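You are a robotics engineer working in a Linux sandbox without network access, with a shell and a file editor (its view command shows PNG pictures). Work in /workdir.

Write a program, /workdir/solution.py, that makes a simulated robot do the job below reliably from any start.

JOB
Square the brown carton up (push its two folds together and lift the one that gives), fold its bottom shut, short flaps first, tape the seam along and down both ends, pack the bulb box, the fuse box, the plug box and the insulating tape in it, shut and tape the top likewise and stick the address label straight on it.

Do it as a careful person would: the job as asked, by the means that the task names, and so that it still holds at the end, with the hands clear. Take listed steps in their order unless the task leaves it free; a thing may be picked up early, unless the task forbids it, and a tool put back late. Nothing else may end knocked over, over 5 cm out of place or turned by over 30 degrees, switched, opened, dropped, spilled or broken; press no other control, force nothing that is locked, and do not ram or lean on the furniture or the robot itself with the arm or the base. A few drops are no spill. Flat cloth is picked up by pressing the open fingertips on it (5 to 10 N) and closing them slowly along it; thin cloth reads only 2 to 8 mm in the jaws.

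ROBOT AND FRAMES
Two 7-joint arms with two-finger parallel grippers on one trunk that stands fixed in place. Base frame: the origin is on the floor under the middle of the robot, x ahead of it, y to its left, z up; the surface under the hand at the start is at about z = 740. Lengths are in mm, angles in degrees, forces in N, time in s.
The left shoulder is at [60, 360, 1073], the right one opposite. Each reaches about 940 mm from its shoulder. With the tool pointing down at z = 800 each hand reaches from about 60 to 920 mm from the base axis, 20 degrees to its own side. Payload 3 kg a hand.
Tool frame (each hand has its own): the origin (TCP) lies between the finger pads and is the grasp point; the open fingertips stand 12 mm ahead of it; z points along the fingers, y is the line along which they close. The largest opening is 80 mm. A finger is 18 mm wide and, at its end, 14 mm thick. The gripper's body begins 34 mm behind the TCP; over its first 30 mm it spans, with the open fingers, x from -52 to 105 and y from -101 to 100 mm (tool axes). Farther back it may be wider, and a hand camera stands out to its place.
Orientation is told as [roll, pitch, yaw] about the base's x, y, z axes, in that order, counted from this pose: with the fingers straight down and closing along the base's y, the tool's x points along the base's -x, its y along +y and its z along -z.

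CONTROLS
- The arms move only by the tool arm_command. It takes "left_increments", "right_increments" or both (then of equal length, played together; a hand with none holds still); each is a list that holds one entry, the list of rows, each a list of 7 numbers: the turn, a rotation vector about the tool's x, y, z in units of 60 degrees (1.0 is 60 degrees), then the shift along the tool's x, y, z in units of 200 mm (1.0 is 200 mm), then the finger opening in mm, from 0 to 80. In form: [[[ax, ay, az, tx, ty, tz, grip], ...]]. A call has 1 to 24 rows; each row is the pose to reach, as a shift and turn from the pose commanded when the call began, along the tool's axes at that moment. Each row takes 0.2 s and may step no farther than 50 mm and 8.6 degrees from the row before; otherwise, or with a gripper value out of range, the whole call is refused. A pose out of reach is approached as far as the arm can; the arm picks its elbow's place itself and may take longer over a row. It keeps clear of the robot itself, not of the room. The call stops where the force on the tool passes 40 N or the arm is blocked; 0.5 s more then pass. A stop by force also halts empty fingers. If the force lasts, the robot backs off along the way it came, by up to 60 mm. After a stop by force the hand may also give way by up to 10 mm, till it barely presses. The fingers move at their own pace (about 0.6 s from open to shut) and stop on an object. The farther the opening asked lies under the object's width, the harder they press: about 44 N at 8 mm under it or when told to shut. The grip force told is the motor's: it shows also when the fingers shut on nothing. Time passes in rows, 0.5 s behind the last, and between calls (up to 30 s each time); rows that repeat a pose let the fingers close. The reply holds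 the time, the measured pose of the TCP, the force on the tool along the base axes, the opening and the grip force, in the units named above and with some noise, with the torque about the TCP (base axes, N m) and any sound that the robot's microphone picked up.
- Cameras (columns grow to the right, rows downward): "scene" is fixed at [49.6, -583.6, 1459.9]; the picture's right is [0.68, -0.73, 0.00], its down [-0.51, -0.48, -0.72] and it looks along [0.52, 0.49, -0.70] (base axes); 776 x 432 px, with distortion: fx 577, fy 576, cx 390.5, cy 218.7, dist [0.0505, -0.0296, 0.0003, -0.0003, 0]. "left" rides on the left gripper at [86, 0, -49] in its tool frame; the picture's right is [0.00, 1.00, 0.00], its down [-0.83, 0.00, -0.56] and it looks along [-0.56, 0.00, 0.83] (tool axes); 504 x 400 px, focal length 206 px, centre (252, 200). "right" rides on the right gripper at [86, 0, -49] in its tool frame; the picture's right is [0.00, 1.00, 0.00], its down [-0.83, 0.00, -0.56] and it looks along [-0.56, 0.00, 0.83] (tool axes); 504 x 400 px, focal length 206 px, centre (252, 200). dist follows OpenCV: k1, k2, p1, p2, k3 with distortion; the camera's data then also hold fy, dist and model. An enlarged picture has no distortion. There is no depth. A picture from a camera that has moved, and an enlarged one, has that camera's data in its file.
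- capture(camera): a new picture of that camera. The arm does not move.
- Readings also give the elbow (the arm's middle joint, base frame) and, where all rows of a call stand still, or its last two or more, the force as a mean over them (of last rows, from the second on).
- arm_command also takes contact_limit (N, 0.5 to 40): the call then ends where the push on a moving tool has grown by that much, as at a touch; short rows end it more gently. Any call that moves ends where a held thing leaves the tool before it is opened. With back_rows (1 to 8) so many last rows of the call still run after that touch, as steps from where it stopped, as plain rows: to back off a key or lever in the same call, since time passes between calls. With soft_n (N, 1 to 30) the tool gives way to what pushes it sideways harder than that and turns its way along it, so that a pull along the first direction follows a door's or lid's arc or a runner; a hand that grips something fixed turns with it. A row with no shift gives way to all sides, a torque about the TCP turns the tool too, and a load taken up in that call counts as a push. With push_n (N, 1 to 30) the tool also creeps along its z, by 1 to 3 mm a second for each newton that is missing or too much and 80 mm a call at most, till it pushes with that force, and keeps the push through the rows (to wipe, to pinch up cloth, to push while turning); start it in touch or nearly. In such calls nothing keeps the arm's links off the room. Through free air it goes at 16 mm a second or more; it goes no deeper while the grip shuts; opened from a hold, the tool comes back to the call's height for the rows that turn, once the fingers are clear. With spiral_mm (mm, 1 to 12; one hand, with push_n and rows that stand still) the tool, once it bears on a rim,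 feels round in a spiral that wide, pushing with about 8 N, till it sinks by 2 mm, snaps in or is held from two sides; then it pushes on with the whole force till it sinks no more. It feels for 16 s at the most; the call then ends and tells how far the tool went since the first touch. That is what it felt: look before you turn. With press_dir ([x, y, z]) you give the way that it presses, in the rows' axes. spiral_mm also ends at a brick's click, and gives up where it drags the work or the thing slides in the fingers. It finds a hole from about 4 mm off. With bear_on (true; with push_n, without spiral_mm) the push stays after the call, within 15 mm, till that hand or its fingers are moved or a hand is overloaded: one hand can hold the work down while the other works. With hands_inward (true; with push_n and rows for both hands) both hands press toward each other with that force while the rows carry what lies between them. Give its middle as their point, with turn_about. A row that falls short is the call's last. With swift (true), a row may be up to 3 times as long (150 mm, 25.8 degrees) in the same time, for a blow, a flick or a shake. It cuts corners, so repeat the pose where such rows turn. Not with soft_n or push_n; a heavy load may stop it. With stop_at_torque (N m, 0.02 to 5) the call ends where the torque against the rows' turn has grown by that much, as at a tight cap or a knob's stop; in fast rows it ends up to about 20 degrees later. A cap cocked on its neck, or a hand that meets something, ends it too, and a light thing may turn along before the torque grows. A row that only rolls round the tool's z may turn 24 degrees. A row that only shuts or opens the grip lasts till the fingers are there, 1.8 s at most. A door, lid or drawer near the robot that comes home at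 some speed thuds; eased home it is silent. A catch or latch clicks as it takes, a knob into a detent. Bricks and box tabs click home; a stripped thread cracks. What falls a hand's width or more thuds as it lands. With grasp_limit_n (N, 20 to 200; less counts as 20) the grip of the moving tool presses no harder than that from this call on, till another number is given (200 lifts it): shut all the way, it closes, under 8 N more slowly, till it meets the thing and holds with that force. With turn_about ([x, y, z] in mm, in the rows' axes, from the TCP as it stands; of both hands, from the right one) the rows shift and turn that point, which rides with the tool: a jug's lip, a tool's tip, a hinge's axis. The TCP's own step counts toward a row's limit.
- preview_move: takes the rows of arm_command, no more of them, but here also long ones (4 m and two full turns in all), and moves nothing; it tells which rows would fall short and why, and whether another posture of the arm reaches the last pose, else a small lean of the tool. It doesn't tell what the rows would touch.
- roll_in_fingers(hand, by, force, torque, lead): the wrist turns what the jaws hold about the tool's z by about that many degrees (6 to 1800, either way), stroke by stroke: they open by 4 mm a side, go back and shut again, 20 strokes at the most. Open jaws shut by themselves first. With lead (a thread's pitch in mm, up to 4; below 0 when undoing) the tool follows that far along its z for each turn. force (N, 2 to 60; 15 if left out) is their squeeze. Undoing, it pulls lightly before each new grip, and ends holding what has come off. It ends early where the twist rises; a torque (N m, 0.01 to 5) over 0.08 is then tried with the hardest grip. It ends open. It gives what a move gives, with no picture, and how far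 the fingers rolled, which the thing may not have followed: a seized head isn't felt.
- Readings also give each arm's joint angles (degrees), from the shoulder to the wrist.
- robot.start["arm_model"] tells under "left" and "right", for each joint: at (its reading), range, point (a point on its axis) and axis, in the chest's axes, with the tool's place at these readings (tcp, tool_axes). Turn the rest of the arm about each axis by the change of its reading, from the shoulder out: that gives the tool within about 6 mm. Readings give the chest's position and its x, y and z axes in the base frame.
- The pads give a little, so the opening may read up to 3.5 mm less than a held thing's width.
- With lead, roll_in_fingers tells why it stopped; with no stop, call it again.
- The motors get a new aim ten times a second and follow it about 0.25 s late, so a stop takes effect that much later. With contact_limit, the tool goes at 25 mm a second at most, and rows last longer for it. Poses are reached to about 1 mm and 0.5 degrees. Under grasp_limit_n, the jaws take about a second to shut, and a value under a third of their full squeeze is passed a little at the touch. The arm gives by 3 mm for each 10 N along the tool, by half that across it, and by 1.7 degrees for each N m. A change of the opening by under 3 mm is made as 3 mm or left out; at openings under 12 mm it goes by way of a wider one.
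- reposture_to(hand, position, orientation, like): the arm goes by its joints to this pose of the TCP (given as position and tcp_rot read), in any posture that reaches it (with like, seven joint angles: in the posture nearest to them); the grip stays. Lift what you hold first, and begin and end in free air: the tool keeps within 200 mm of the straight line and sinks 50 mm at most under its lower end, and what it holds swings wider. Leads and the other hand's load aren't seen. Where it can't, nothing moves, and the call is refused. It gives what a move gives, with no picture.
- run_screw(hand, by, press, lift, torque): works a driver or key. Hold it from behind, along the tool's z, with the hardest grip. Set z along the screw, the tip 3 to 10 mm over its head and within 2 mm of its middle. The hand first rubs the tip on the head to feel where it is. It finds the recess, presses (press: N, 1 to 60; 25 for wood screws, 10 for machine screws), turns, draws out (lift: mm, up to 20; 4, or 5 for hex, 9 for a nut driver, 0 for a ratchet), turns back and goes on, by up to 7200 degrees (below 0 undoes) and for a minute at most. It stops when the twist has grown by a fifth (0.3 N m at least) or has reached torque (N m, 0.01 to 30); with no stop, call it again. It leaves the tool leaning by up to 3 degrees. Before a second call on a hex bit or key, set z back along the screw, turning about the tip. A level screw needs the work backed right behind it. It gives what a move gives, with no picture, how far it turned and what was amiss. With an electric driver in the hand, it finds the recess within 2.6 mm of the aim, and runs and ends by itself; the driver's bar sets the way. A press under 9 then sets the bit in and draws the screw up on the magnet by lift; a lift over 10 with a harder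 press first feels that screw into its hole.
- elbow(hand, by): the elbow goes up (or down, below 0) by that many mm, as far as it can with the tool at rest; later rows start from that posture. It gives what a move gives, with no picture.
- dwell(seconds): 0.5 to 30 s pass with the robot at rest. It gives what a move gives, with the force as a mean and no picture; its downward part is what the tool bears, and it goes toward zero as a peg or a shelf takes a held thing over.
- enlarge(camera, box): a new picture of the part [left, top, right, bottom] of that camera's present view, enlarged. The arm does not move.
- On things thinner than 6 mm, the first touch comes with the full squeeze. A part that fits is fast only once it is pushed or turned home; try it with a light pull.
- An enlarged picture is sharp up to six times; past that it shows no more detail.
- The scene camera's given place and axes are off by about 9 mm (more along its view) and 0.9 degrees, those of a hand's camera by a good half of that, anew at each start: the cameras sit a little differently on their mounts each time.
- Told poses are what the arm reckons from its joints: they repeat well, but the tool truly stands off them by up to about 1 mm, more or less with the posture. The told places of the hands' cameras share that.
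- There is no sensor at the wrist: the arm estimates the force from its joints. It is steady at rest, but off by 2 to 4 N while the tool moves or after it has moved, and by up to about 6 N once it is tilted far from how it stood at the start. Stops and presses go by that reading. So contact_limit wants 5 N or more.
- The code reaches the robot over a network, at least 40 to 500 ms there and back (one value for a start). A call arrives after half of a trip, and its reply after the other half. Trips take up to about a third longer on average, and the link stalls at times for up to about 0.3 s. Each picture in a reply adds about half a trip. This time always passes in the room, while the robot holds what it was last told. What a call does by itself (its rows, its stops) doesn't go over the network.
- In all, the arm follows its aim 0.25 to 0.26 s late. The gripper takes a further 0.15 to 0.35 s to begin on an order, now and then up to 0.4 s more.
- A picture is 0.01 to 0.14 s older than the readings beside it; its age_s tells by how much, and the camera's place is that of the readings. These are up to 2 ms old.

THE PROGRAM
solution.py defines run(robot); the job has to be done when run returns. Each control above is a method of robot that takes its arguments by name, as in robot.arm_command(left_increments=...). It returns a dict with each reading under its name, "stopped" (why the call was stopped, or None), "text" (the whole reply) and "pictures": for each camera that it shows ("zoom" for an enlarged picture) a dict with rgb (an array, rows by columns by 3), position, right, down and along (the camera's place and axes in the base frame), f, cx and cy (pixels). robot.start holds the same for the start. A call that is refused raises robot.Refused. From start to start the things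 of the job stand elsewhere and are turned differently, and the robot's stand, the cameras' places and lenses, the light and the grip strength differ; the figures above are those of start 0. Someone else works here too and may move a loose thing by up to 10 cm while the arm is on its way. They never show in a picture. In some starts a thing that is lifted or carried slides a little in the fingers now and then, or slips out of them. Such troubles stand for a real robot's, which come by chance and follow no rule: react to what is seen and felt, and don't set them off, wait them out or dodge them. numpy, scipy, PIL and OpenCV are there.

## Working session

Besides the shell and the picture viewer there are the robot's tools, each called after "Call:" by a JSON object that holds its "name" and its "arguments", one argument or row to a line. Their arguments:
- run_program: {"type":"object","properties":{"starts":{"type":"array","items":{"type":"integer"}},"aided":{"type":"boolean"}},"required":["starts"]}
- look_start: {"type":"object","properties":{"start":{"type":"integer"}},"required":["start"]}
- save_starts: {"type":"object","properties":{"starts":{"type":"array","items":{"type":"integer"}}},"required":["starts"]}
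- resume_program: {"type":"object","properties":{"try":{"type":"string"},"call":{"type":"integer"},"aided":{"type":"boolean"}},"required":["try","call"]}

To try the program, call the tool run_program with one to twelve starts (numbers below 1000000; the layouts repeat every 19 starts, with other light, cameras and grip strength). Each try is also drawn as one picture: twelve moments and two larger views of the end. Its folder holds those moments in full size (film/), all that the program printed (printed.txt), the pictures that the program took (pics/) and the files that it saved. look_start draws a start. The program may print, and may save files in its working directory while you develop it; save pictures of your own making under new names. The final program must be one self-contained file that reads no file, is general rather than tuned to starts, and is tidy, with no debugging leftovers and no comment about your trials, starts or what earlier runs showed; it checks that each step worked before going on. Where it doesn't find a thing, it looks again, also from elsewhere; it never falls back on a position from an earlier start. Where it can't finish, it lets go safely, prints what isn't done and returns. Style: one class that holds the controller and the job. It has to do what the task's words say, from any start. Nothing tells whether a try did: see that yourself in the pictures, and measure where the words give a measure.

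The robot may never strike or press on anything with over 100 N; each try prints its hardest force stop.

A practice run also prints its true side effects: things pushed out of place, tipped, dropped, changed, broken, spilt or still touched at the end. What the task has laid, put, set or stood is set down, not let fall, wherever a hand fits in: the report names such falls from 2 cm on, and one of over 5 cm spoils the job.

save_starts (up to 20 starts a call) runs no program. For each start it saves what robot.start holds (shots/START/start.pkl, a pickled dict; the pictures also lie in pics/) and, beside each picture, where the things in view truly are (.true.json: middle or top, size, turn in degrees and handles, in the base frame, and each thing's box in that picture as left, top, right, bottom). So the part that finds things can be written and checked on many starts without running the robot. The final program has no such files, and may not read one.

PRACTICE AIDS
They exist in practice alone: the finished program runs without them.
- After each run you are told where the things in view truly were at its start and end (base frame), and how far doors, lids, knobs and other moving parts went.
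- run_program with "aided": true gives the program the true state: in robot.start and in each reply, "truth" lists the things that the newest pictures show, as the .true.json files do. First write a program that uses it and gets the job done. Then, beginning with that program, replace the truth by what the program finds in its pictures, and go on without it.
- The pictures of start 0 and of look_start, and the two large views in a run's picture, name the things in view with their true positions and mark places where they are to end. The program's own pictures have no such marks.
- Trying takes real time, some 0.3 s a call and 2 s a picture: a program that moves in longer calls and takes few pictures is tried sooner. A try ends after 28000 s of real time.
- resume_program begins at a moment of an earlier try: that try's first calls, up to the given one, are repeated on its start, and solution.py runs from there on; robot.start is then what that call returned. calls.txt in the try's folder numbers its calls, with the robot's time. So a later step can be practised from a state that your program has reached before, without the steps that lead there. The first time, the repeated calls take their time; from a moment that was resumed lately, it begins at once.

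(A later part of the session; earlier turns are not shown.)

```bash
cd /workdir && cat t52.py; cat t44.py; cat x14.py; cat src/dev.py; cat mk.py
```

```text
from t44 import *
P=state('117_start157',13); name='insulating tape'
print(P.places['label'],P.places['carton'],P.desk)
for where in ((608,45,0),(600,45,0),(590,45,0),(612,45,0)):
    P.note(name,where); print('---',where)
    others=P.obstacles(name,'carton'); solids=others+placed(P.shape_of('carton'),P.places['carton'])
    for turn,holds,poses,costs in P.grasps(name,P.places[name],solids):
        ok=np.flatnonzero(costs<NO_GO); b=costs.argmin()
        print(turn,'best',holds[b],'%.0f'%costs[b],'pitches',sorted(set(holds[ok,0].astype(int).tolist())),{h:[int(P.cost_of([{h:[P.over(poses[i]),poses[i]]}],P.small_things())) for i in ok[::3]] for h in HANDS})
    t=time.time(); w=P.next_transfer(name); print('next',w[0] and (w[0][:2],w[0][4]),w[1],time.time()-t)
import sys,glob,time; A=sys.argv[1:]; sys.argv=sys.argv[:1]
from t42 import *
np.set_printoptions(linewidth=200,suppress=True,precision=1)
def state(run,phase,pk=None):
    n,st=pickle.load(open(f'runs/{run}/state{phase}.pkl','rb')); P=Packer.__new__(Packer); P.__dict__.update(st)
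    if pk: P.__dict__.update(pickle.load(open(sorted(glob.glob(f'runs/{run}/v*_{pk}.pkl'))[-1],'rb'))['state'])
    P.now={h+'_joint angles':[-17,-42,-16,147,-11,75,-26] for h in HANDS}; P.now.update({h+'_gripper_width':80 for h in HANDS})
    return P
if __name__=='__main__':
    P=state('113_start142',13,'carton'); name='insulating tape'
    print(P.places,P.desk)
    for where in ((616.5,37.9,-3),(569,96,-3),(554,90,-3)):
        P.note(name,where); print('---',where)
        others=P.obstacles(name,'carton'); solids=others+placed(P.shape_of('carton'),P.places['carton'])
        for turn,holds,poses,costs in P.grasps(name,P.places[name],solids):
            ok=np.flatnonzero(costs<NO_GO); b=costs.argmin()
            print(turn,'best',holds[b],'%.0f'%costs[b],'pitches',sorted(set(holds[ok,0].astype(int).tolist())),{h:[int(P.cost_of([{h:[P.over(poses[i]),poses[i]]}],P.small_things())) for i in ok[::2]] for h in HANDS})
        t=time.time(); w=P.next_transfer(name); print('next',w[0] and (w[0][:2],w[0][4]),w[1],time.time()-t)

class Exp(Dev):
    tricks = 0
    def survey(s):
        Dev.survey(s)
        s.note('bulb box', s.places['bulb box'] + (20, 60, 0)); s.note('insulating tape', s.places['insulating tape'] + (-30, 50, 0))
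        return True
    def move(s, **k):
        if k.get('options') == {'contact_limit': 15} and not s.tricks and s.layout % 2:
            s.tricks = 1; Dev.move(s, **k); raise RuntimeError('feigned')
        return Dev.move(s, **k)


# ======================= development only =======================
import os, pickle, base64, time, traceback, re
np.set_printoptions(linewidth=250, suppress=True, precision=1)
class Logged:
    def __init__(s, robot):
        s._r = robot; s.start = robot.start; s.Refused = robot.Refused; s.f = open('log.txt', 'w'); s.n = CFG.get('call', 0); s.truth = {}
        s._t(robot.start)
    def _t(s, r):
        t = r.get('truth')
        if t:
            for x in (t['things'] if isinstance(t, dict) else t): s.truth[x['name'].replace('brown carton ', '')] = dict(x, n=s.n)
    def note(s, *a): print('#', re.sub(r' +', ' ', ' '.join(map(str, a))).replace('[ ', '[').replace('. ', ' ').replace('.]', ']'), file=s.f, flush=True)
    def __getattr__(s, name):
        fn = getattr(s._r, name)
        def call(**kw):
            s.n += 1
            try: r = fn(**kw)
            except Exception as e:
                print(s.n, name, 'EXC', e, file=s.f, flush=True); raise
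            s._t(r)
            hs = [h for h in HANDS if h + '_increments' in kw or kw.get('hand') == h] or (HANDS if name == 'dwell' else [])
            o = {k: v for k, v in kw.items() if 'incr' not in k and k not in ('position', 'orientation', 'like', 'hand', 'box')}
            line = f"{s.n} {name[:7]} t{r.get('time') or 0:.0f} {o or ''} {'STOP ' + r['stopped'] if r.get('stopped') else ''}"
            I = lambda v: [int(round(x)) for x in v]
            for h in hs: line += f" |{h[0]} {I(r[h+'_position'])} {I(r[h+'_tcp_rot'])} F{I(r[h+'_force'])} T{r[h+'_torque']} w{r[h+'_gripper_width']} g{r[h+'_grip_force']:.0f} q{I(r[h+'_joint angles'])}".replace(', ', ' ')
            extra = [l for l in r['text'].split('\n') if l and not l.startswith(('time', 'left_', 'right_', 'chest', 'left joints', 'right joints', 'truth', 'stops so far'))]
            if extra and name not in ('capture', 'enlarge'): line += ' >>' + ' / '.join(extra)[:300]
            print(line, file=s.f, flush=True)
            return r
        return call
STATE = ('aim', 'loads', 'mounts', 'things', 'places', 'desk', 'stance', 'skew', 'flaps', 'lens', 'chains', 'layout', 'lies', 'packed')
class Dev(Packer):
    def __init__(s, robot):
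        s.L = Logged(robot); s.log = s.L.note; s.saved = []
        if 'state' in CFG:
            st = pickle.loads(base64.b64decode(CFG['state'])); s.chain_of = lambda start, h: st['chains'][h]
            s.L.start = dict(CFG['start'], pictures=st['lens'])
            Packer.__init__(s, s.L); s.__dict__.update(st); s.packed = set(s.packed)
            if 'label' in s.things: s.note('label', s.places['label'])
        else:
            Packer.__init__(s, s.L); s.layout = None
    def true_place(s, name):
        t = s.L.truth.get({'tape gun': 'red tape gun', 'label': 'address label', 'leaflet': 'carton leaflet', 'carton': 'brown carton'}.get(name, name))
        if not t: return None
        c, yaw = vec(*t['centre']), t['yaw']
        if name == 'tape gun': c = c - 55 * heading(yaw) - 18 * cos(t.get('tilt', 0)) * heading(yaw + 90)
        if name == 'label': yaw += 90
        if name == 'leaflet': yaw += 90; c = c - 96 * heading(yaw)
        if name == 'carton':
            b = s.L.truth.get('back wall')
            if not b or b['n'] != t['n']: return None
            c = (c + b['centre']) / 2
        return vec(c[0], c[1], yaw)
    def error(s, name):
        t = s.true_place(name)
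        if t is None: return vec(0, 0, 0)
        e = s.places[name] - t; e[2] = wrap(e[2], 180) * (name != 'insulating tape'); return e
    def angles_now(s):
        T = {k: v for k, v in s.L.truth.items() if v['n'] >= s.L.n - 1 and 'now' in v}
        side = 'bottom' if s.stance == 'inverted' else 'top'
        g = lambda k: '%.0f' % T[k]['now'] if k in T else '-'
        c = s.L.truth.get('brown carton', {})
        return 'W' + '/'.join(g(k + ' wall') for k in ('left', 'back', 'right')) + ' F' + '/'.join(g(f'{k} {side} flap') for k in ('front', 'right', 'back', 'left')) + f" z{c.get('centre', [0] * 3)[2]} tilt{c.get('tilt')}"
    def peek(s, tag='', camera='right'):
        s.L.capture(camera=camera); s.log('peek', tag, s.angles_now())
    def look(s, hand, *a, **k):
        v = Packer.look(s, hand, *a, **k); v['n'] = s.L.n; return v
    def keep(s, tag, views, **extra):
        pickle.dump(dict(extra, views=[{k: (x.astype(np.uint8) if k == 'rgb' else x) for k, x in v.items() if k not in ('chroma', 'likeness')} for v in views],
                         state={k: getattr(s, k) for k in STATE}, truth=s.L.truth), open(f'v{s.L.n:03d}_{tag}.pkl', 'wb'))
    def survey(s):
        Packer.survey(s)
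        t = s.L.truth.get('red tape gun')
        if t: s.layout = min(GUNS, key=lambda k: np.abs(vec(*GUNS[k]) - t['centre'][:2]).sum())
        s.log('survey layout', s.layout, 'desk', s.desk, *[f'{n}{s.error(n)}' for n in s.places if np.abs(s.error(n)).max() > 2.5])
        return True
    def measure_carton(s, views, *a, **g):
        s.keep('carton', views, args=a, guess=g); r = Packer.measure_carton(s, views, *a, **g); s.q.append('%s%.2f' % (g['stance'][:2], r[0])); return r
    def see_carton(s, *o):
        s.q = []; before = (o[0] if o else {}).get('place', s.places['carton'])
        try: Packer.see_carton(s, *o)
        finally: s.log('carton', s.stance, s.places['carton'], 'moved', s.places['carton'] - before, 'err', s.error('carton'), 'skew %.1f' % s.skew, s.flaps.round(), *s.q, s.angles_now())
    def locate(s, views, *a, **k):
        r = Packer.locate(s, views, *a, **k); s.quality = r[0]; s.best_q = max(r[0], getattr(s, 'best_q', 0) * (views is getattr(s, 'last_views', None))); s.last_views = views; return r
    def find_near(s, hand, name, *a, **k):
        b = s.places[name]; r = Packer.find_near(s, hand, name, *a, **k); s.log('near', name, r, s.places[name] - b, s.places[name], 'err', s.error(name), 'q%.2f' % s.quality)
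        s.keep('near', s.last_views, name=name)
        return r
    def find_again(s, name):
        s.log('again', name)
        try: Packer.find_again(s, name)
        finally: s.keep('again', getattr(s, 'last_views', []), name=name); s.log('again', name, s.places[name], s.lies.get(name), 'tilt', s.L.truth.get('red tape gun' if name == 'tape gun' else name, {}).get('tilt'), 'q%.2f' % getattr(s, 'best_q', 0), 'err', s.error(name), 'packed' * (name in s.packed))
    def see_goods(s, in_doubt):
        Packer.see_goods(s, in_doubt)
        bad = [f'ERR {n} {s.error(n)}' for n in GOODS if n in s.things and np.abs(s.error(n)[:2]).max() > 8]
        if bad: s.log('goods', *bad)
    def find_inside(s, views, name):
        s.keep('inside', views, name=name); r = Packer.find_inside(s, views, name); t = s.L.truth.get(name)
        s.log('inside', name, r, (vec(*t['centre']) - s.places['carton'] * (1, 1, 0)) @ yawed(s.places['carton'][2]) if t else '', t and t['n'] == s.L.n); return r
    def slide_in_jaws(s, name, hand, place, height):
        r = s.keeping('held', Packer.slide_in_jaws, name, hand, place, height, name=name, place=place, height=height, pose=s.pose(hand)); t = s.L.truth.get(name)
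        pass
        s.log('slide', name, r[:2], 'true', (vec(*t['centre']) - place * (1, 1, 0))[:2] if t and t['n'] == s.L.n else None); return r
    def keeping(s, tag, fn, *a, **extra):
        look = s.look
        def keep(*b):
            v = look(*b); s.keep(tag, [v], **extra); return v
        s.look = keep
        try: return fn(s, *a)
        finally: del s.look
    def see_gun(s):
        r = s.keeping('gun', Packer.see_gun, pose=s.pose('right'), seat=s.seat)
        t = s.L.truth.get('red tape gun'); p, a = s.pose('right'); tr = None
        if t and t['n'] == s.L.n:
            c, h = (vec(*t['centre']) - p) @ a, (vec(*t['handles'][0]) - p) @ a
            piv = np.degrees(np.arctan2(c[2] - h[2], h[0] - c[0])); o = c - about(LEFT, piv) @ vec(-55, 18, 0); tr = vec(o[0], o[2], piv)
        s.log('gun', r, s.seat, 'true', tr, 'g%.0f' % s.now['right_grip_force']); return r
    def tape_seen(s, end):
        r = s.keeping('tape', Packer.tape_seen, end, end=end); s.log('tape', end, r[0], r[1]); return r
    def label_seen(s):
        r = s.keeping('label', Packer.label_seen); t = s.true_place('label'); f = s.frame_of(False)
        s.log('label', r, 'true', None if t is None else (t - f) @ yawed(f[2]), s.L.truth.get('address label', {}).get('centre')); return r
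    def press_tail(s, *a):
        n = s.rips; r = Packer.press_tail(s, *a); s.log('tail pry', r, 'rips', s.rips - n, 'w', s.opening('right')); return r
    def feel(s, hand, *a):
        r = Packer.feel(s, hand, *a); s.log('felt', r, 'w', s.opening(hand)); return r
    def station(s, *a, **k):
        p = Packer.station(s, *a, **k); s.log('station', p); return p
    def right_gun(s): s.log('RIGHT', s.lies['tape gun']); Packer.right_gun(s)
    def retrace(s): s.log('RETRACE'); Packer.retrace(s)
    def let_go(s):
        s.log('LETGO', s.held and s.held[:2])
        try: Packer.let_go(s)
        except Exception as e: s.log('FAIL', repr(e)[:150], '/'.join(f'{f.name}:{f.lineno}' for f in traceback.extract_tb(e.__traceback__)[1:])); raise
    def steps(s):
        def wrapped(i, name, step):
            def go():
                if not os.path.exists(f'state{i}.pkl'):
                    pickle.dump((s.L.n, {k: v for k, v in s.__dict__.items() if k not in ('robot', 'L', 'log', 'now', 'saved', 'chain_of', 'last_views', 'trail') and not callable(v)}), open(f'state{i}.pkl', 'wb'))
                s.log('PHASE', i, name)
                try: r = step()
                except Exception as e:
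                    s.log('FAIL', repr(e)[:150], '/'.join(f'{f.name}:{f.lineno}' for f in traceback.extract_tb(e.__traceback__)[1:])); raise
                if not r: s.log('NOT OK')
                return r
            return name, go
        a, b = CFG.get('first', 0), CFG.get('last', 99)
        return [wrapped(i, *x) if i <= b else wrapped(i, x[0], lambda: True) for i, x in enumerate(Packer.steps(s)) if a <= i <= b + 1]
def run(robot):
    if 'many' in CFG:
        r = CFG['start'] = dict(robot.start, **robot.dwell(seconds=0.5))
        CFG.update(min(CFG['many'], key=lambda c: np.abs(np.r_[r['left_position'], r['right_position']] - c['key']).sum())); CFG['call'] += 1
    try: globals().get('Exp', Dev)(robot).run()
    except Exception as e: print('CRASH', repr(e)[:200], '/'.join(f'{f.name}:{f.lineno}' for f in traceback.extract_tb(e.__traceback__)[-3:]))
"""mk.py [final] [last=N] [n=PHASES] [from=RUNDIR:PHASE,...] [exp=file]"""
import sys,json,pickle,base64,glob
A=dict(a.split('=') if '=' in a else (a,1) for a in sys.argv[1:])
src=''.join(open('src/'+f+'.py').read() for f in('a_head','b_motion','c_vision','c2_find','d_job'))
if 'final' not in A:
    C={}
    if 'last' in A: C['last']=int(A['last'])
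    if 'from' in A:
        C['many']=[]
        for x in A['from'].split(','):
            r,p=x.split(':'); d=sorted(glob.glob(f'runs/{r}*'),key=len)[0]; n,st=pickle.load(open(f'{d}/state{p}.pkl','rb'))
            p=int(p)+(int(p)>5 and r<'078'); st['lies']['tape gun']={1:0,-1:180}.get(st['lies']['tape gun'],st['lies']['tape gun'])
            c=dict(first=int(p),call=n,state=base64.b64encode(pickle.dumps(st)).decode(),key=[float(v) for h in('left','right') for v in st['aim'][h][0]])
            if 'n' in A: c['last']=int(p)+int(A['n'])-1
            C['many'].append(c); print(d.split('/')[1],'call',n)
    X=json.load(open('truth19.json'))
    src+=f"\nCFG={C!r}\nGUNS={ {int(k):v['red tape gun']['centre'][:2] for k,v in X.items()}!r}\n"+open('src/dev.py').read()
    if 'exp' in A: src+=open(A['exp']).read()
compile(src,'solution.py','exec'); open('solution.py','w').write(src)
```

```bash
cd /workdir && cat src/c2_find.py; tail -5 /tmp/a0.txt; wc -l /tmp/a0.txt; ps aux | grep python | head
```

```text
    # ------------------------------------------------------------------ finding things

    @staticmethod
    def camera_pose(target, distance, azimuth, elevation, roll=0):
        along = heading(azimuth) * cos(elevation) - UP * sin(elevation)
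        axes = axes_from(along, np.cross(along, heading(azimuth + 90))) @ yawed(roll) @ CAMERA_AXES.T
        return touching(vec(*target) - distance * along, axes, CAMERA_AT, 80)

    def face(self, target, distances, azimuths, elevations, hands=HANDS, **still):
        """Brings a camera to bear on a point, in the easiest of the ways given.  Gives its hand."""
        options = []
        for hand, distance, elevation, roll in itertools.product(hands, distances, elevations, (0, 90, -90, 180)):
            legs = [{hand: [self.camera_pose(target * UP, distance, 0, elevation, roll)]}]
            places = [(*target[:2], azimuth) for azimuth in azimuths]
            options += [(cost + 0.005 * abs(roll), hand, at_place(legs, place))
                        for cost, place in zip(self.rate(legs, places, but=())[0], places)]
        options = [(cost + self.cost_of([dict(legs[0], **still)]), hand, legs)
                   for cost, hand, legs in sorted(options, key=lambda option: option[0])[:8]]
        _, hand, legs = min(options, key=lambda option: option[0])
        self.perform([dict(legs[0], **still)])
        return hand

    def look(self, hand, solids=None, margin=45):
        """A view from where the hand is: all of it, or enlarged to the solids and a margin round them."""
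        if solids is None:
            return self.view_from(hand, self.robot.capture(camera=hand)['pictures'][hand], self.opening(hand))
        position, axes = self.pose(hand)
        lens = self.lens[hand]
        centre = vec(lens['cx'], lens['cy'])
        local = (corners_of(solids) - position - axes @ CAMERA_AT) @ axes @ CAMERA_AXES
        around = np.vstack([local + (margin, margin, 0), local - (margin, margin, 0)])
        pixels = np.clip(centre + lens['f'] * around[:, :2] / np.maximum(around[:, 2:], 30), 0, 2 * centre)
        half = centre * np.clip((np.ptp(pixels, axis=0) / (2 * centre)).max(), 0.2, 0.99)
        middle = np.clip((pixels.min(0) + pixels.max(0)) / 2, half + 0.5, 2 * centre - half - 0.5)
        reply = self.robot.enlarge(camera=hand, box=[*(middle - half).tolist(), *(middle + half).tolist()])
        return self.view_from(hand, reply['pictures']['zoom'], self.opening(hand))

    def shape_of(self, name, lie=None):
        if name == 'carton':
            return carton_shape(self.stance, self.skew, self.flaps)
        if name in self.lies:
            lie = self.lies[name] if lie is None else lie
            return goods_shape(name, lie) if name in GOODS else gun_shape(lie)
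        return label_shape() if name == 'label' else leaflet_shape()

    def note(self, name, place):
        """Records where a thing is, and what the arms have to keep clear of there."""
        shape = self.shape_of(name)
        self.places[name] = vec(*place)
        self.things[name] = placed([bounds(shape)] if name in ('carton', 'label') else shape, place)
        if name == 'leaflet':
            self.things[name] += placed(BACK_OF_DESK, (*place[:2], 0))

    def survey(self):
        """Looks the desk over with both hands, finds the things and how the cameras sit on their mounts."""
        self.things = {'unknown': [solid((600, 0, 820), (400, 900, 80)), solid((950, 0, 900), (280, 900, 150))]}
        if not self.places:
            self.play([{hand: [(self.aim[hand][0] + vec(-100, 0, 70), FINGERS_DOWN, 80)] for hand in HANDS}])
        tour = [('right', (480, -270, 740), 470, 0, 85), ('right', (520, -520, 760), 420, 10, 85),
                ('right', (650, -270, 780), 460, 55, 56), ('right', (700, -270, 800), 470, 0, 50),
                ('right', (650, -270, 780), 460, -55, 56), ('left', (450, 20, 740), 470, 0, 85),
                ('left', (620, -50, 780), 460, 35, 56), ('left', (700, -120, 800), 470, -30, 50),
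                ('left', (580, -130, 780), 460, -90, 56)]
        spare = [('left', (520, 220, 740), 470, 0, 80), ('right', (560, -100, 740), 470, 30, 75),
                 ('right', (420, -450, 740), 470, -20, 80)]
        views = []
        for stops in (tour, spare):
            for hand, target, *way in stops:
                self.perform([{hand: [self.camera_pose(target, *way)]}])
                views += [self.look(hand), self.look(hand, [solid(target, ORIGIN)], 0.48 * way[0])]
            missing = self.find_things(views)
            if not missing:
                break
        else:
            raise RuntimeError('cannot find the ' + ' or the '.join(missing))
        del self.things['unknown']
        self.see_box_file(views)
        for hand, name in (('right', 'tape gun'), ('left', 'bulb box')):
            target = (self.places[name] + self.places['carton']) / 2 * (1, 1, 0) + TABLE * UP
            self.perform([{hand: [self.camera_pose(target, 240, 0, 75)]}])
            views.append(self.look(hand))
        self.calibrate(views, list(self.places))
        self.desk = self.desk_edge(views[0])
        return True

    def find_things(self, views):
        """Finds the things roughly, sets the cameras right by them, and finds them again.  Gives what is missing."""
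        areas = {'leaflet': ((780, -200, 0), (250, 300), 25, 25), 'tape gun': ((500, -350, 0), (280, 400), 180, 12),
                 'carton': ((500, -150, -90), (280, 400), 90, 25), 'label': ((600, 50, 0), (300, 400), 90, 16)}
        areas.update({name: ((520, 50, 0), (320, 430), 0 if 'tape' in name else 90, 13) for name in GOODS})
        wide = views[::2]
        steep = [view for view in wide if view['axes'][2, 2] < -0.95]
        known = []
        for name, area in areas.items():
            shown = wide if name in ('leaflet', 'tape gun') else steep
            found = self.search(shown, self.shape_of(name), *area, known, 8)
            self.note(name, max(found, key=lambda hit: hit[0])[1])
            known += placed(self.shape_of(name), self.places[name]) * (name != 'carton')
        self.calibrate(views, ['carton', 'tape gun', 'label', 'bulb box', 'fuse box', 'insulating tape'])
        missing = []
        for name, (_, _, turn, step) in areas.items():
            others = [part for other in areas if other != name
                      for part in placed(self.shape_of(other), self.places[other])]
            reach = {'leaflet': (50, 200), 'tape gun': 200}.get(name, 2 * step)
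            _, place = self.locate(views, self.shape_of(name), self.places[name], reach,
                                   15 if name in ('leaflet', 'carton', 'label') else turn, step, others)
            if place is None:
                missing.append(name)
            else:
                self.note(name, place)
        if 'carton' not in missing:
            self.note('carton', self.short_wall_left(steep, self.places['carton']))
        return missing

    def see_box_file(self, views):
        """Where the box file isn't seen, all the room beside the leaflet counts as taken."""
        foot = self.places['leaflet'] * (1, 1, 0)
        others = [part for name in ('leaflet', 'label') for part in placed(self.shape_of(name), self.places[name])]
        quality, place = self.locate(views, BOX_FILE, foot + 320 * LEFT, (70, 110), 0, 12, others)
        self.things['box file'] = placed(FROM_BOX_FILE, place if quality > 0.12 else foot + (-30, 248, 0))

    def calibrate(self, views, names):
        """Fits the cameras' mounts and the places of the named things to the views, all together."""
        shapes = [self.shape_of(name) for name in names]

        def build(values):
            solids = [part for shape, place in zip(shapes, values[12:].reshape(-1, 3)) for part in placed(shape, place)]
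            return solids, {'left': values[:6], 'right': values[6:12]}

        start = np.concatenate([self.mounts[hand] for hand in HANDS] + [self.places[name] for name in names])
        values = self.fit(views, build, start, [4, 4, 7, 0.4, 0.4, 0.4] * 2 + [15, 15, 8] * len(names),
                          reaches=(16, 12, 8, 5, 3, 3))[0]
        self.mounts = build(values)[1]
        for name, place in zip(names, values[12:].reshape(-1, 3)):
            self.note(name, place)

    def short_wall_left(self, views, place):
        """The flat carton's place, turned so that its dark slits lie where the shape has them."""
        def darkness(yaw):
            lines = [solid((x, y, 10), ORIGIN) for x in np.arange(-47, -26.0) for y in (-110, -90, -70, 70, 90, 110)]
            points = next(stacked(placed(lines, (*place[:2], yaw))))
            levels = np.array([self.sample(view['rgb'], self.project(view, points)[None])[0].sum(1) for view in views])
            levels = levels.reshape(len(views), -1, 6)
            return np.mean(1 - (levels.min(1) + 1) / (np.median(levels, 1) + 1))

        return vec(*place[:2], wrap(max((place[2], place[2] + 180), key=darkness)))

    def desk_edge(self, view):
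        """How far ahead of the robot the desk begins."""
        xs = np.arange(180, 600.0, 3)
        ys = np.linspace(self.places['tape gun'][1], self.places['label'][1], 40)
        points = np.array([[(x, y, TABLE) for x in xs] for y in ys])
        wood = np.nan_to_num(self.sample(self.likeness(view, 'wood'), self.project(view, points))) > 0.3
        runs = cv2.erode(wood.astype(np.uint8), np.ones((1, 5), np.uint8), anchor=(0, 0))
        return np.percentile(xs[runs.argmax(1)][runs.any(1)], 35)

    def find_near(self, hand, name, tolerance):
        """Looks for a loose thing from where the hand is, and tells whether it lies within a tolerance of where
        it was noted.  One that isn't seen near there is sought anew."""
        shape, before = self.shape_of(name), self.places[name]
        turn = {'insulating tape': 0, 'plug box': 90}.get(name, 20)
        view = self.look(hand, placed(shape, before), 30)
        _, place = self.locate([view], shape, before, 14, turn, 7, self.obstacles(name))
        shift = np.inf if place is None else np.linalg.norm((place - before) * (1, 1, 0.7))
        if shift < 2.5 * tolerance:
            self.note(name, place)
        else:
            self.retrace()
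            self.find_again(name)
        return shift < tolerance

    def find_again(self, name):
        """Looks from above, and then from round about, for a loose thing that is not where it was.  It may have
        come to lie on another side."""
        before = self.places[name]
        self.things.pop(name, None)
        views = []
        for azimuth, elevation, reach in ((0, 85, 170), (-55, 65, 280), (55, 65, 400)):
            hand = self.face(vec(*before[:2], TABLE), (380, 440), azimuth + vec(-20, 0, 20), (elevation,))
            views += [self.look(hand), self.look(hand, [solid((*before[:2], TABLE), ORIGIN)], 220)]
            if name in GOODS and self.stance == 'upright' and self.find_inside(views, name):
                self.jumbled = True
                return
            others = self.obstacles('carton') + placed(self.shape_of('carton'), self.places['carton'])
            turn = {'insulating tape': 0, 'tape gun': 180, 'label': 180}.get(name, 90)
            hits = [(*self.locate(views, self.shape_of(name, lie), before, reach, turn, 13, others), lie)
                    for lie in ways_to_lie(name)]
            quality, place, lie = max(hits, key=lambda hit: hit[0] * (1.3 if hit[2] == self.lies.get(name) else 1))
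            if quality > 0.2 and (azimuth or (quality > 0.3 and lie == self.lies.get(name))):
                break
        if quality < 0.12:
            self.note(name, before)
            raise RuntimeError('cannot find the ' + name)
        self.lies[name] = lie
        self.note(name, place)

    def find_inside(self, views, name):
        """Whether the views show one of the goods in the open carton.  If so, it counts as packed."""
        x, y, z = np.mgrid[-104:105:4, -70:71:4, :1]
        opening = laid_out(np.column_stack([x.ravel(), y.ravel(), z.ravel() + self.top() - TABLE]),
                           self.places['carton'][None])
        area = 16 * max(np.sum(self.sample(self.likeness(view, GOODS[name][1]), self.project(view, opening)) > 0.5)
                        for view in views)
        if area > 150:
            self.packed.add(name)
        return area > 150

    def seems_moved(self, views, name):
        others = self.obstacles('carton', name) + placed(self.shape_of('carton'), self.places['carton'])
        turn = 0 if name == 'insulating tape' else 90
        quality, place = self.locate(views, self.shape_of(name), self.places[name], 110, turn, 13, others)
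        return quality > 0.12 and np.linalg.norm((place - self.places[name])[:2]) > 30

    def see_goods(self, in_doubt):
        """Glances at the unpacked goods, and seeks anew those that seem to have moved: in doubt, all of them."""
        names = [name for name in GOODS if name in self.things]
        views = [self.look(hand) for hand in HANDS if names and not in_doubt]
        for name in [name for name in names if in_doubt or self.seems_moved(views, name)]:
            try:
                self.find_again(name)
            except RuntimeError as trouble:
                print(f'Trouble: {trouble}')
                self.note(name, self.places[name])

    def see_carton(self, *outcomes):
        """Looks at the carton from both sides and measures it.  The outcomes say what may have changed."""
        before = dict(stance=self.stance, place=self.places['carton'], skew=self.skew, flaps=self.flaps)
        guesses = [dict(before, **outcome) for outcome in outcomes or ({},)]
        boxes = [placed([bounds(carton_shape(g['stance'], g['skew'], g['flaps']))], g['place'])[0] for g in guesses]
        self.things['carton'] = boxes
        target = boxes[0][0] + 10 * UP
        distance, elevation = (440, 62) if guesses[0]['skew'] > 60 else (400, 55)
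        legs = [{'left': [self.camera_pose(target * UP, distance, -62, elevation)],
                 'right': [self.camera_pose(target * UP, distance, 58, elevation)]}]
        places = [(*target[:2], turn) for turn in (0, -15, 15, -30, 30)]
        costs = self.rate(legs, places, but=())[0] + (0, 1, 1, 2, 2)
        for index in costs.argsort()[:3]:
            self.perform(at_place(legs, places[index]))
            fits = []
            for reach, turn in ((30, 10), (140, 45)):
                shown = [i for i, box in enumerate(boxes) if reach > 100 or np.linalg.norm(box[0] - boxes[0][0]) < 45]
                views = [self.look(hand, [boxes[i] for i in shown], reach + 10) for hand in HANDS]
                fits += [self.measure_carton(views, reach, turn, **guesses[i]) for i in shown]
                quality, state = max(fits, key=lambda fit: fit[0])
                if quality > (0.65 if reach < 100 else 0.52):
                    return self.note_carton(**state)
        raise RuntimeError('cannot find the carton')

    def note_carton(self, stance, place, skew, flaps):
        self.stance, self.skew, self.flaps = stance, skew, vec(*flaps)
        self.note('carton', place)

    def measure_carton(self, views, reach, turn, stance, place, skew, flaps):
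        """Fits the carton's place, its skew and its upper flaps to the views.  Gives how well, and these."""
        def build(values):
            return placed(carton_shape(stance, values[3], values[4:]), values[:3]), None

        flat = skew > 80
        spread = (15, 15, 8, 0.01 if flat else 4, *[0.01 if flat or np.allclose(flaps, SHUT, 0, 1) else 10] * 4)
        hits = self.search(views, carton_shape(stance, skew, flaps), place, reach, turn, 12)
        fits = [self.fit(views, build, [*found, skew, *flaps], spread, self.obstacles('carton'), (14, 9, 5, 3))
                for _, found in [(0, place)] + hits]
        return max(((good.sum() / (seen.sum() + 20), dict(stance=stance, place=v[:3], skew=v[3], flaps=v[4:]))
                    for v, seen, good in fits), key=lambda fit: fit[0], default=(0, None))

159 [] 0.54 0.33 0.82 0.84 0.50 0.52 0.48 0.73 11s
160 [] 0.53 0.53 0.83 0.87 0.61 0.37 0.54 0.63 11s
161 [] 0.52 0.47 0.84 0.81 0.61 0.30 0.57 0.73 12s
162 [] 0.36 0.60 0.82 0.83 0.59 0.38 0.50 0.68 11s
163 [] 0.61 0.54 0.86 0.86 0.45 0.49 0.45 0.74 12s
83 /tmp/a0.txt
agent    17144  0.0  0.0   4320  2608 ?        S    14:29   0:00 grep python
```

```bash
cd /workdir && sed -n '/def doable/,/^    def [a-z_]*(.*$/p' src/d_job.py | head -40; grep -n "def " src/d_job.py | sed -n 30,80p; ls runs | tail -30; ls runs/116_start157; cat runs/116_start157/printed.txt
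```

```text
    def doable(self, legs, across):
        """Lays legs out on the carton, after carrying it elsewhere if the arms can't run them where it stands."""
        frame = self.frame_of(across)
        if abs(frame[2]) > 55 or self.rate(legs, [frame], 150)[0][0] >= NO_GO:
            self.carry_for([legs], across)
        return at_place(legs, self.frame_of(across))

    def spread_flaps(self):
253:    def carrying(self, hand, flap, flip, end):
260:        def pinch(share, height, opening):
269:    def hugging(self, across, end):
273:        def pads(hand, share, height, gap):
281:    def carries(self, end):
288:    def best_carrying(self, frame, across):
302:    def carry_for(self, works, across, depth=85, extra=lambda place: 0, outline=None, **choice):
315:    def flap_pose(hand, stance, long, angle, radius, lean, gap=0, hook=False):
325:    def short_folding(self, stance):
327:        def tips(hand, *row):
337:    def long_folding(self, stance):
338:        def tips(hand, *row):
345:    def spreading(self, most=90):
347:        def hooks(hand, angle, radius, gap=0):
354:    def raising(self):
356:        def tips(hand, *row):
363:    def doable(self, legs, across):
370:    def spread_flaps(self):
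375:    def raise_flaps(self):
381:    def fold_short(self):
387:    def stroke_costs(self, places, tries=24):
393:    def access(self, place, flaps, legs, name):
401:    def carry_to_tape(self, *works):
402:        def crowding(place):
409:    def fold_long(self):
419:    def top(self):
422:    def wielding(self, pose):
426:    def hold_gun(self, seat):
431:    def rolling(self, x, z, tilt, pry=0):
439:    def holding_down(self, x, z, azimuth):
444:    def taping(self, level=ROLLER_RADIUS, near=-ROLLER_OUT, pry=12):
467:    def whole_stroke(self):
470:    def over_gun(self, place, height, opening, back=0):
474:    def gun_taking(self, place=None):
478:    def take_gun(self):
480:        def over(*rows):
506:    def right_gun(self):
529:    def make_room(self):
531:        def nearness(places):
541:    def room_by_gun(self, points):
546:    def topplings(self):
548:        def finish():
565:    def swinging(flip, *rows):
572:    def swings(self):
574:        def finish(laying, place):
594:    def gun_layings(self, flip):
611:    def see_gun(self):
615:        def build(seat):
630:    def return_gun(self):
631:        def over(*rows):
649:    def press_tail(self, pose_of, heights, rise=0):
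111_start143
111_start144
111_start145
111_start146
111_start147
111_start148
111_start149
111_start150
112_start149
113_start142
114_start142
114_start149
114_start151
114_start152
114_start153
115_start149
115_start153
116_start154
116_start155
116_start156
116_start157
116_start158
116_start159
116_start160
116_start161
116_start162
116_start163
117_start157
117_start159
118_start157
calls.txt
film
film.png
pics
printed.txt
solution.py
Backing off: stopped in row 4 (right hand): the force on the tool passed its limit at 47 N (the readings are from after the stop); the commanded pose is now the measured one
Backing off: stopped in row 12 (right hand): the force on the tool passed its limit at 73 N (the readings are from after the stop); the commanded pose is now the measured one
Trouble: stopped in row 8 (left hand): the held thing left the tool; the commanded pose is now the measured one
Trouble: stopped in row 7 (right hand): the held thing left the tool; the commanded pose is now the measured one
Trouble: stopped (right hand): the held thing left the tool; the commanded pose is now the measured one
Trouble: no room on the desk
Trouble: no room on the desk
Trouble: no room on the desk
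Not done: packing the insulating tape, raising the flaps, folding the short top flaps, folding the long top flaps, taping the top, sticking the label on, putting the tape gun back.
```

```bash
cd /workdir && awk '{print $1,$2,$3}' /tmp/a0.txt | grep -v '\[\]' | head; awk 'NF>11' /tmp/a0.txt | cut -c1-120 | head -30; grep '^# ' runs/118_start157/log.txt | cut -c1-200 | head -30; grep -n -i "stopped\|force" runs/116_start157/calls.txt | head -10; sed -n 1,3p runs/116_start157/calls.txt
```

```text
52 [] 0.58 0.38 0.87 0.75 0.53 0.43 0.33 0.69 plug box[1. 1. 6.] 15s
121 [] 0.50 0.38 0.86 0.81 0.50 0.51 0.46 0.74 tape gun[ 1.  5. -1.] 10s
131 [] 0.53 0.48 0.80 0.84 0.48 0.37 0.61 0.74 tape gun[2. 5. 1.] 11s
137 [] 0.57 0.54 0.77 0.85 0.50 0.30 0.44 0.75 tape gun[ 5.  2. -0.] 12s
148 [] 0.56 0.57 0.85 0.84 0.49 0.42 0.32 0.65 plug box[ 0. -1.  5.] 12s
1 1.8 s arm_command
2 3.5 s reposture_to
3 5.0 s reposture_togrep: runs/118_start157/log.txt: No such file or directory
```

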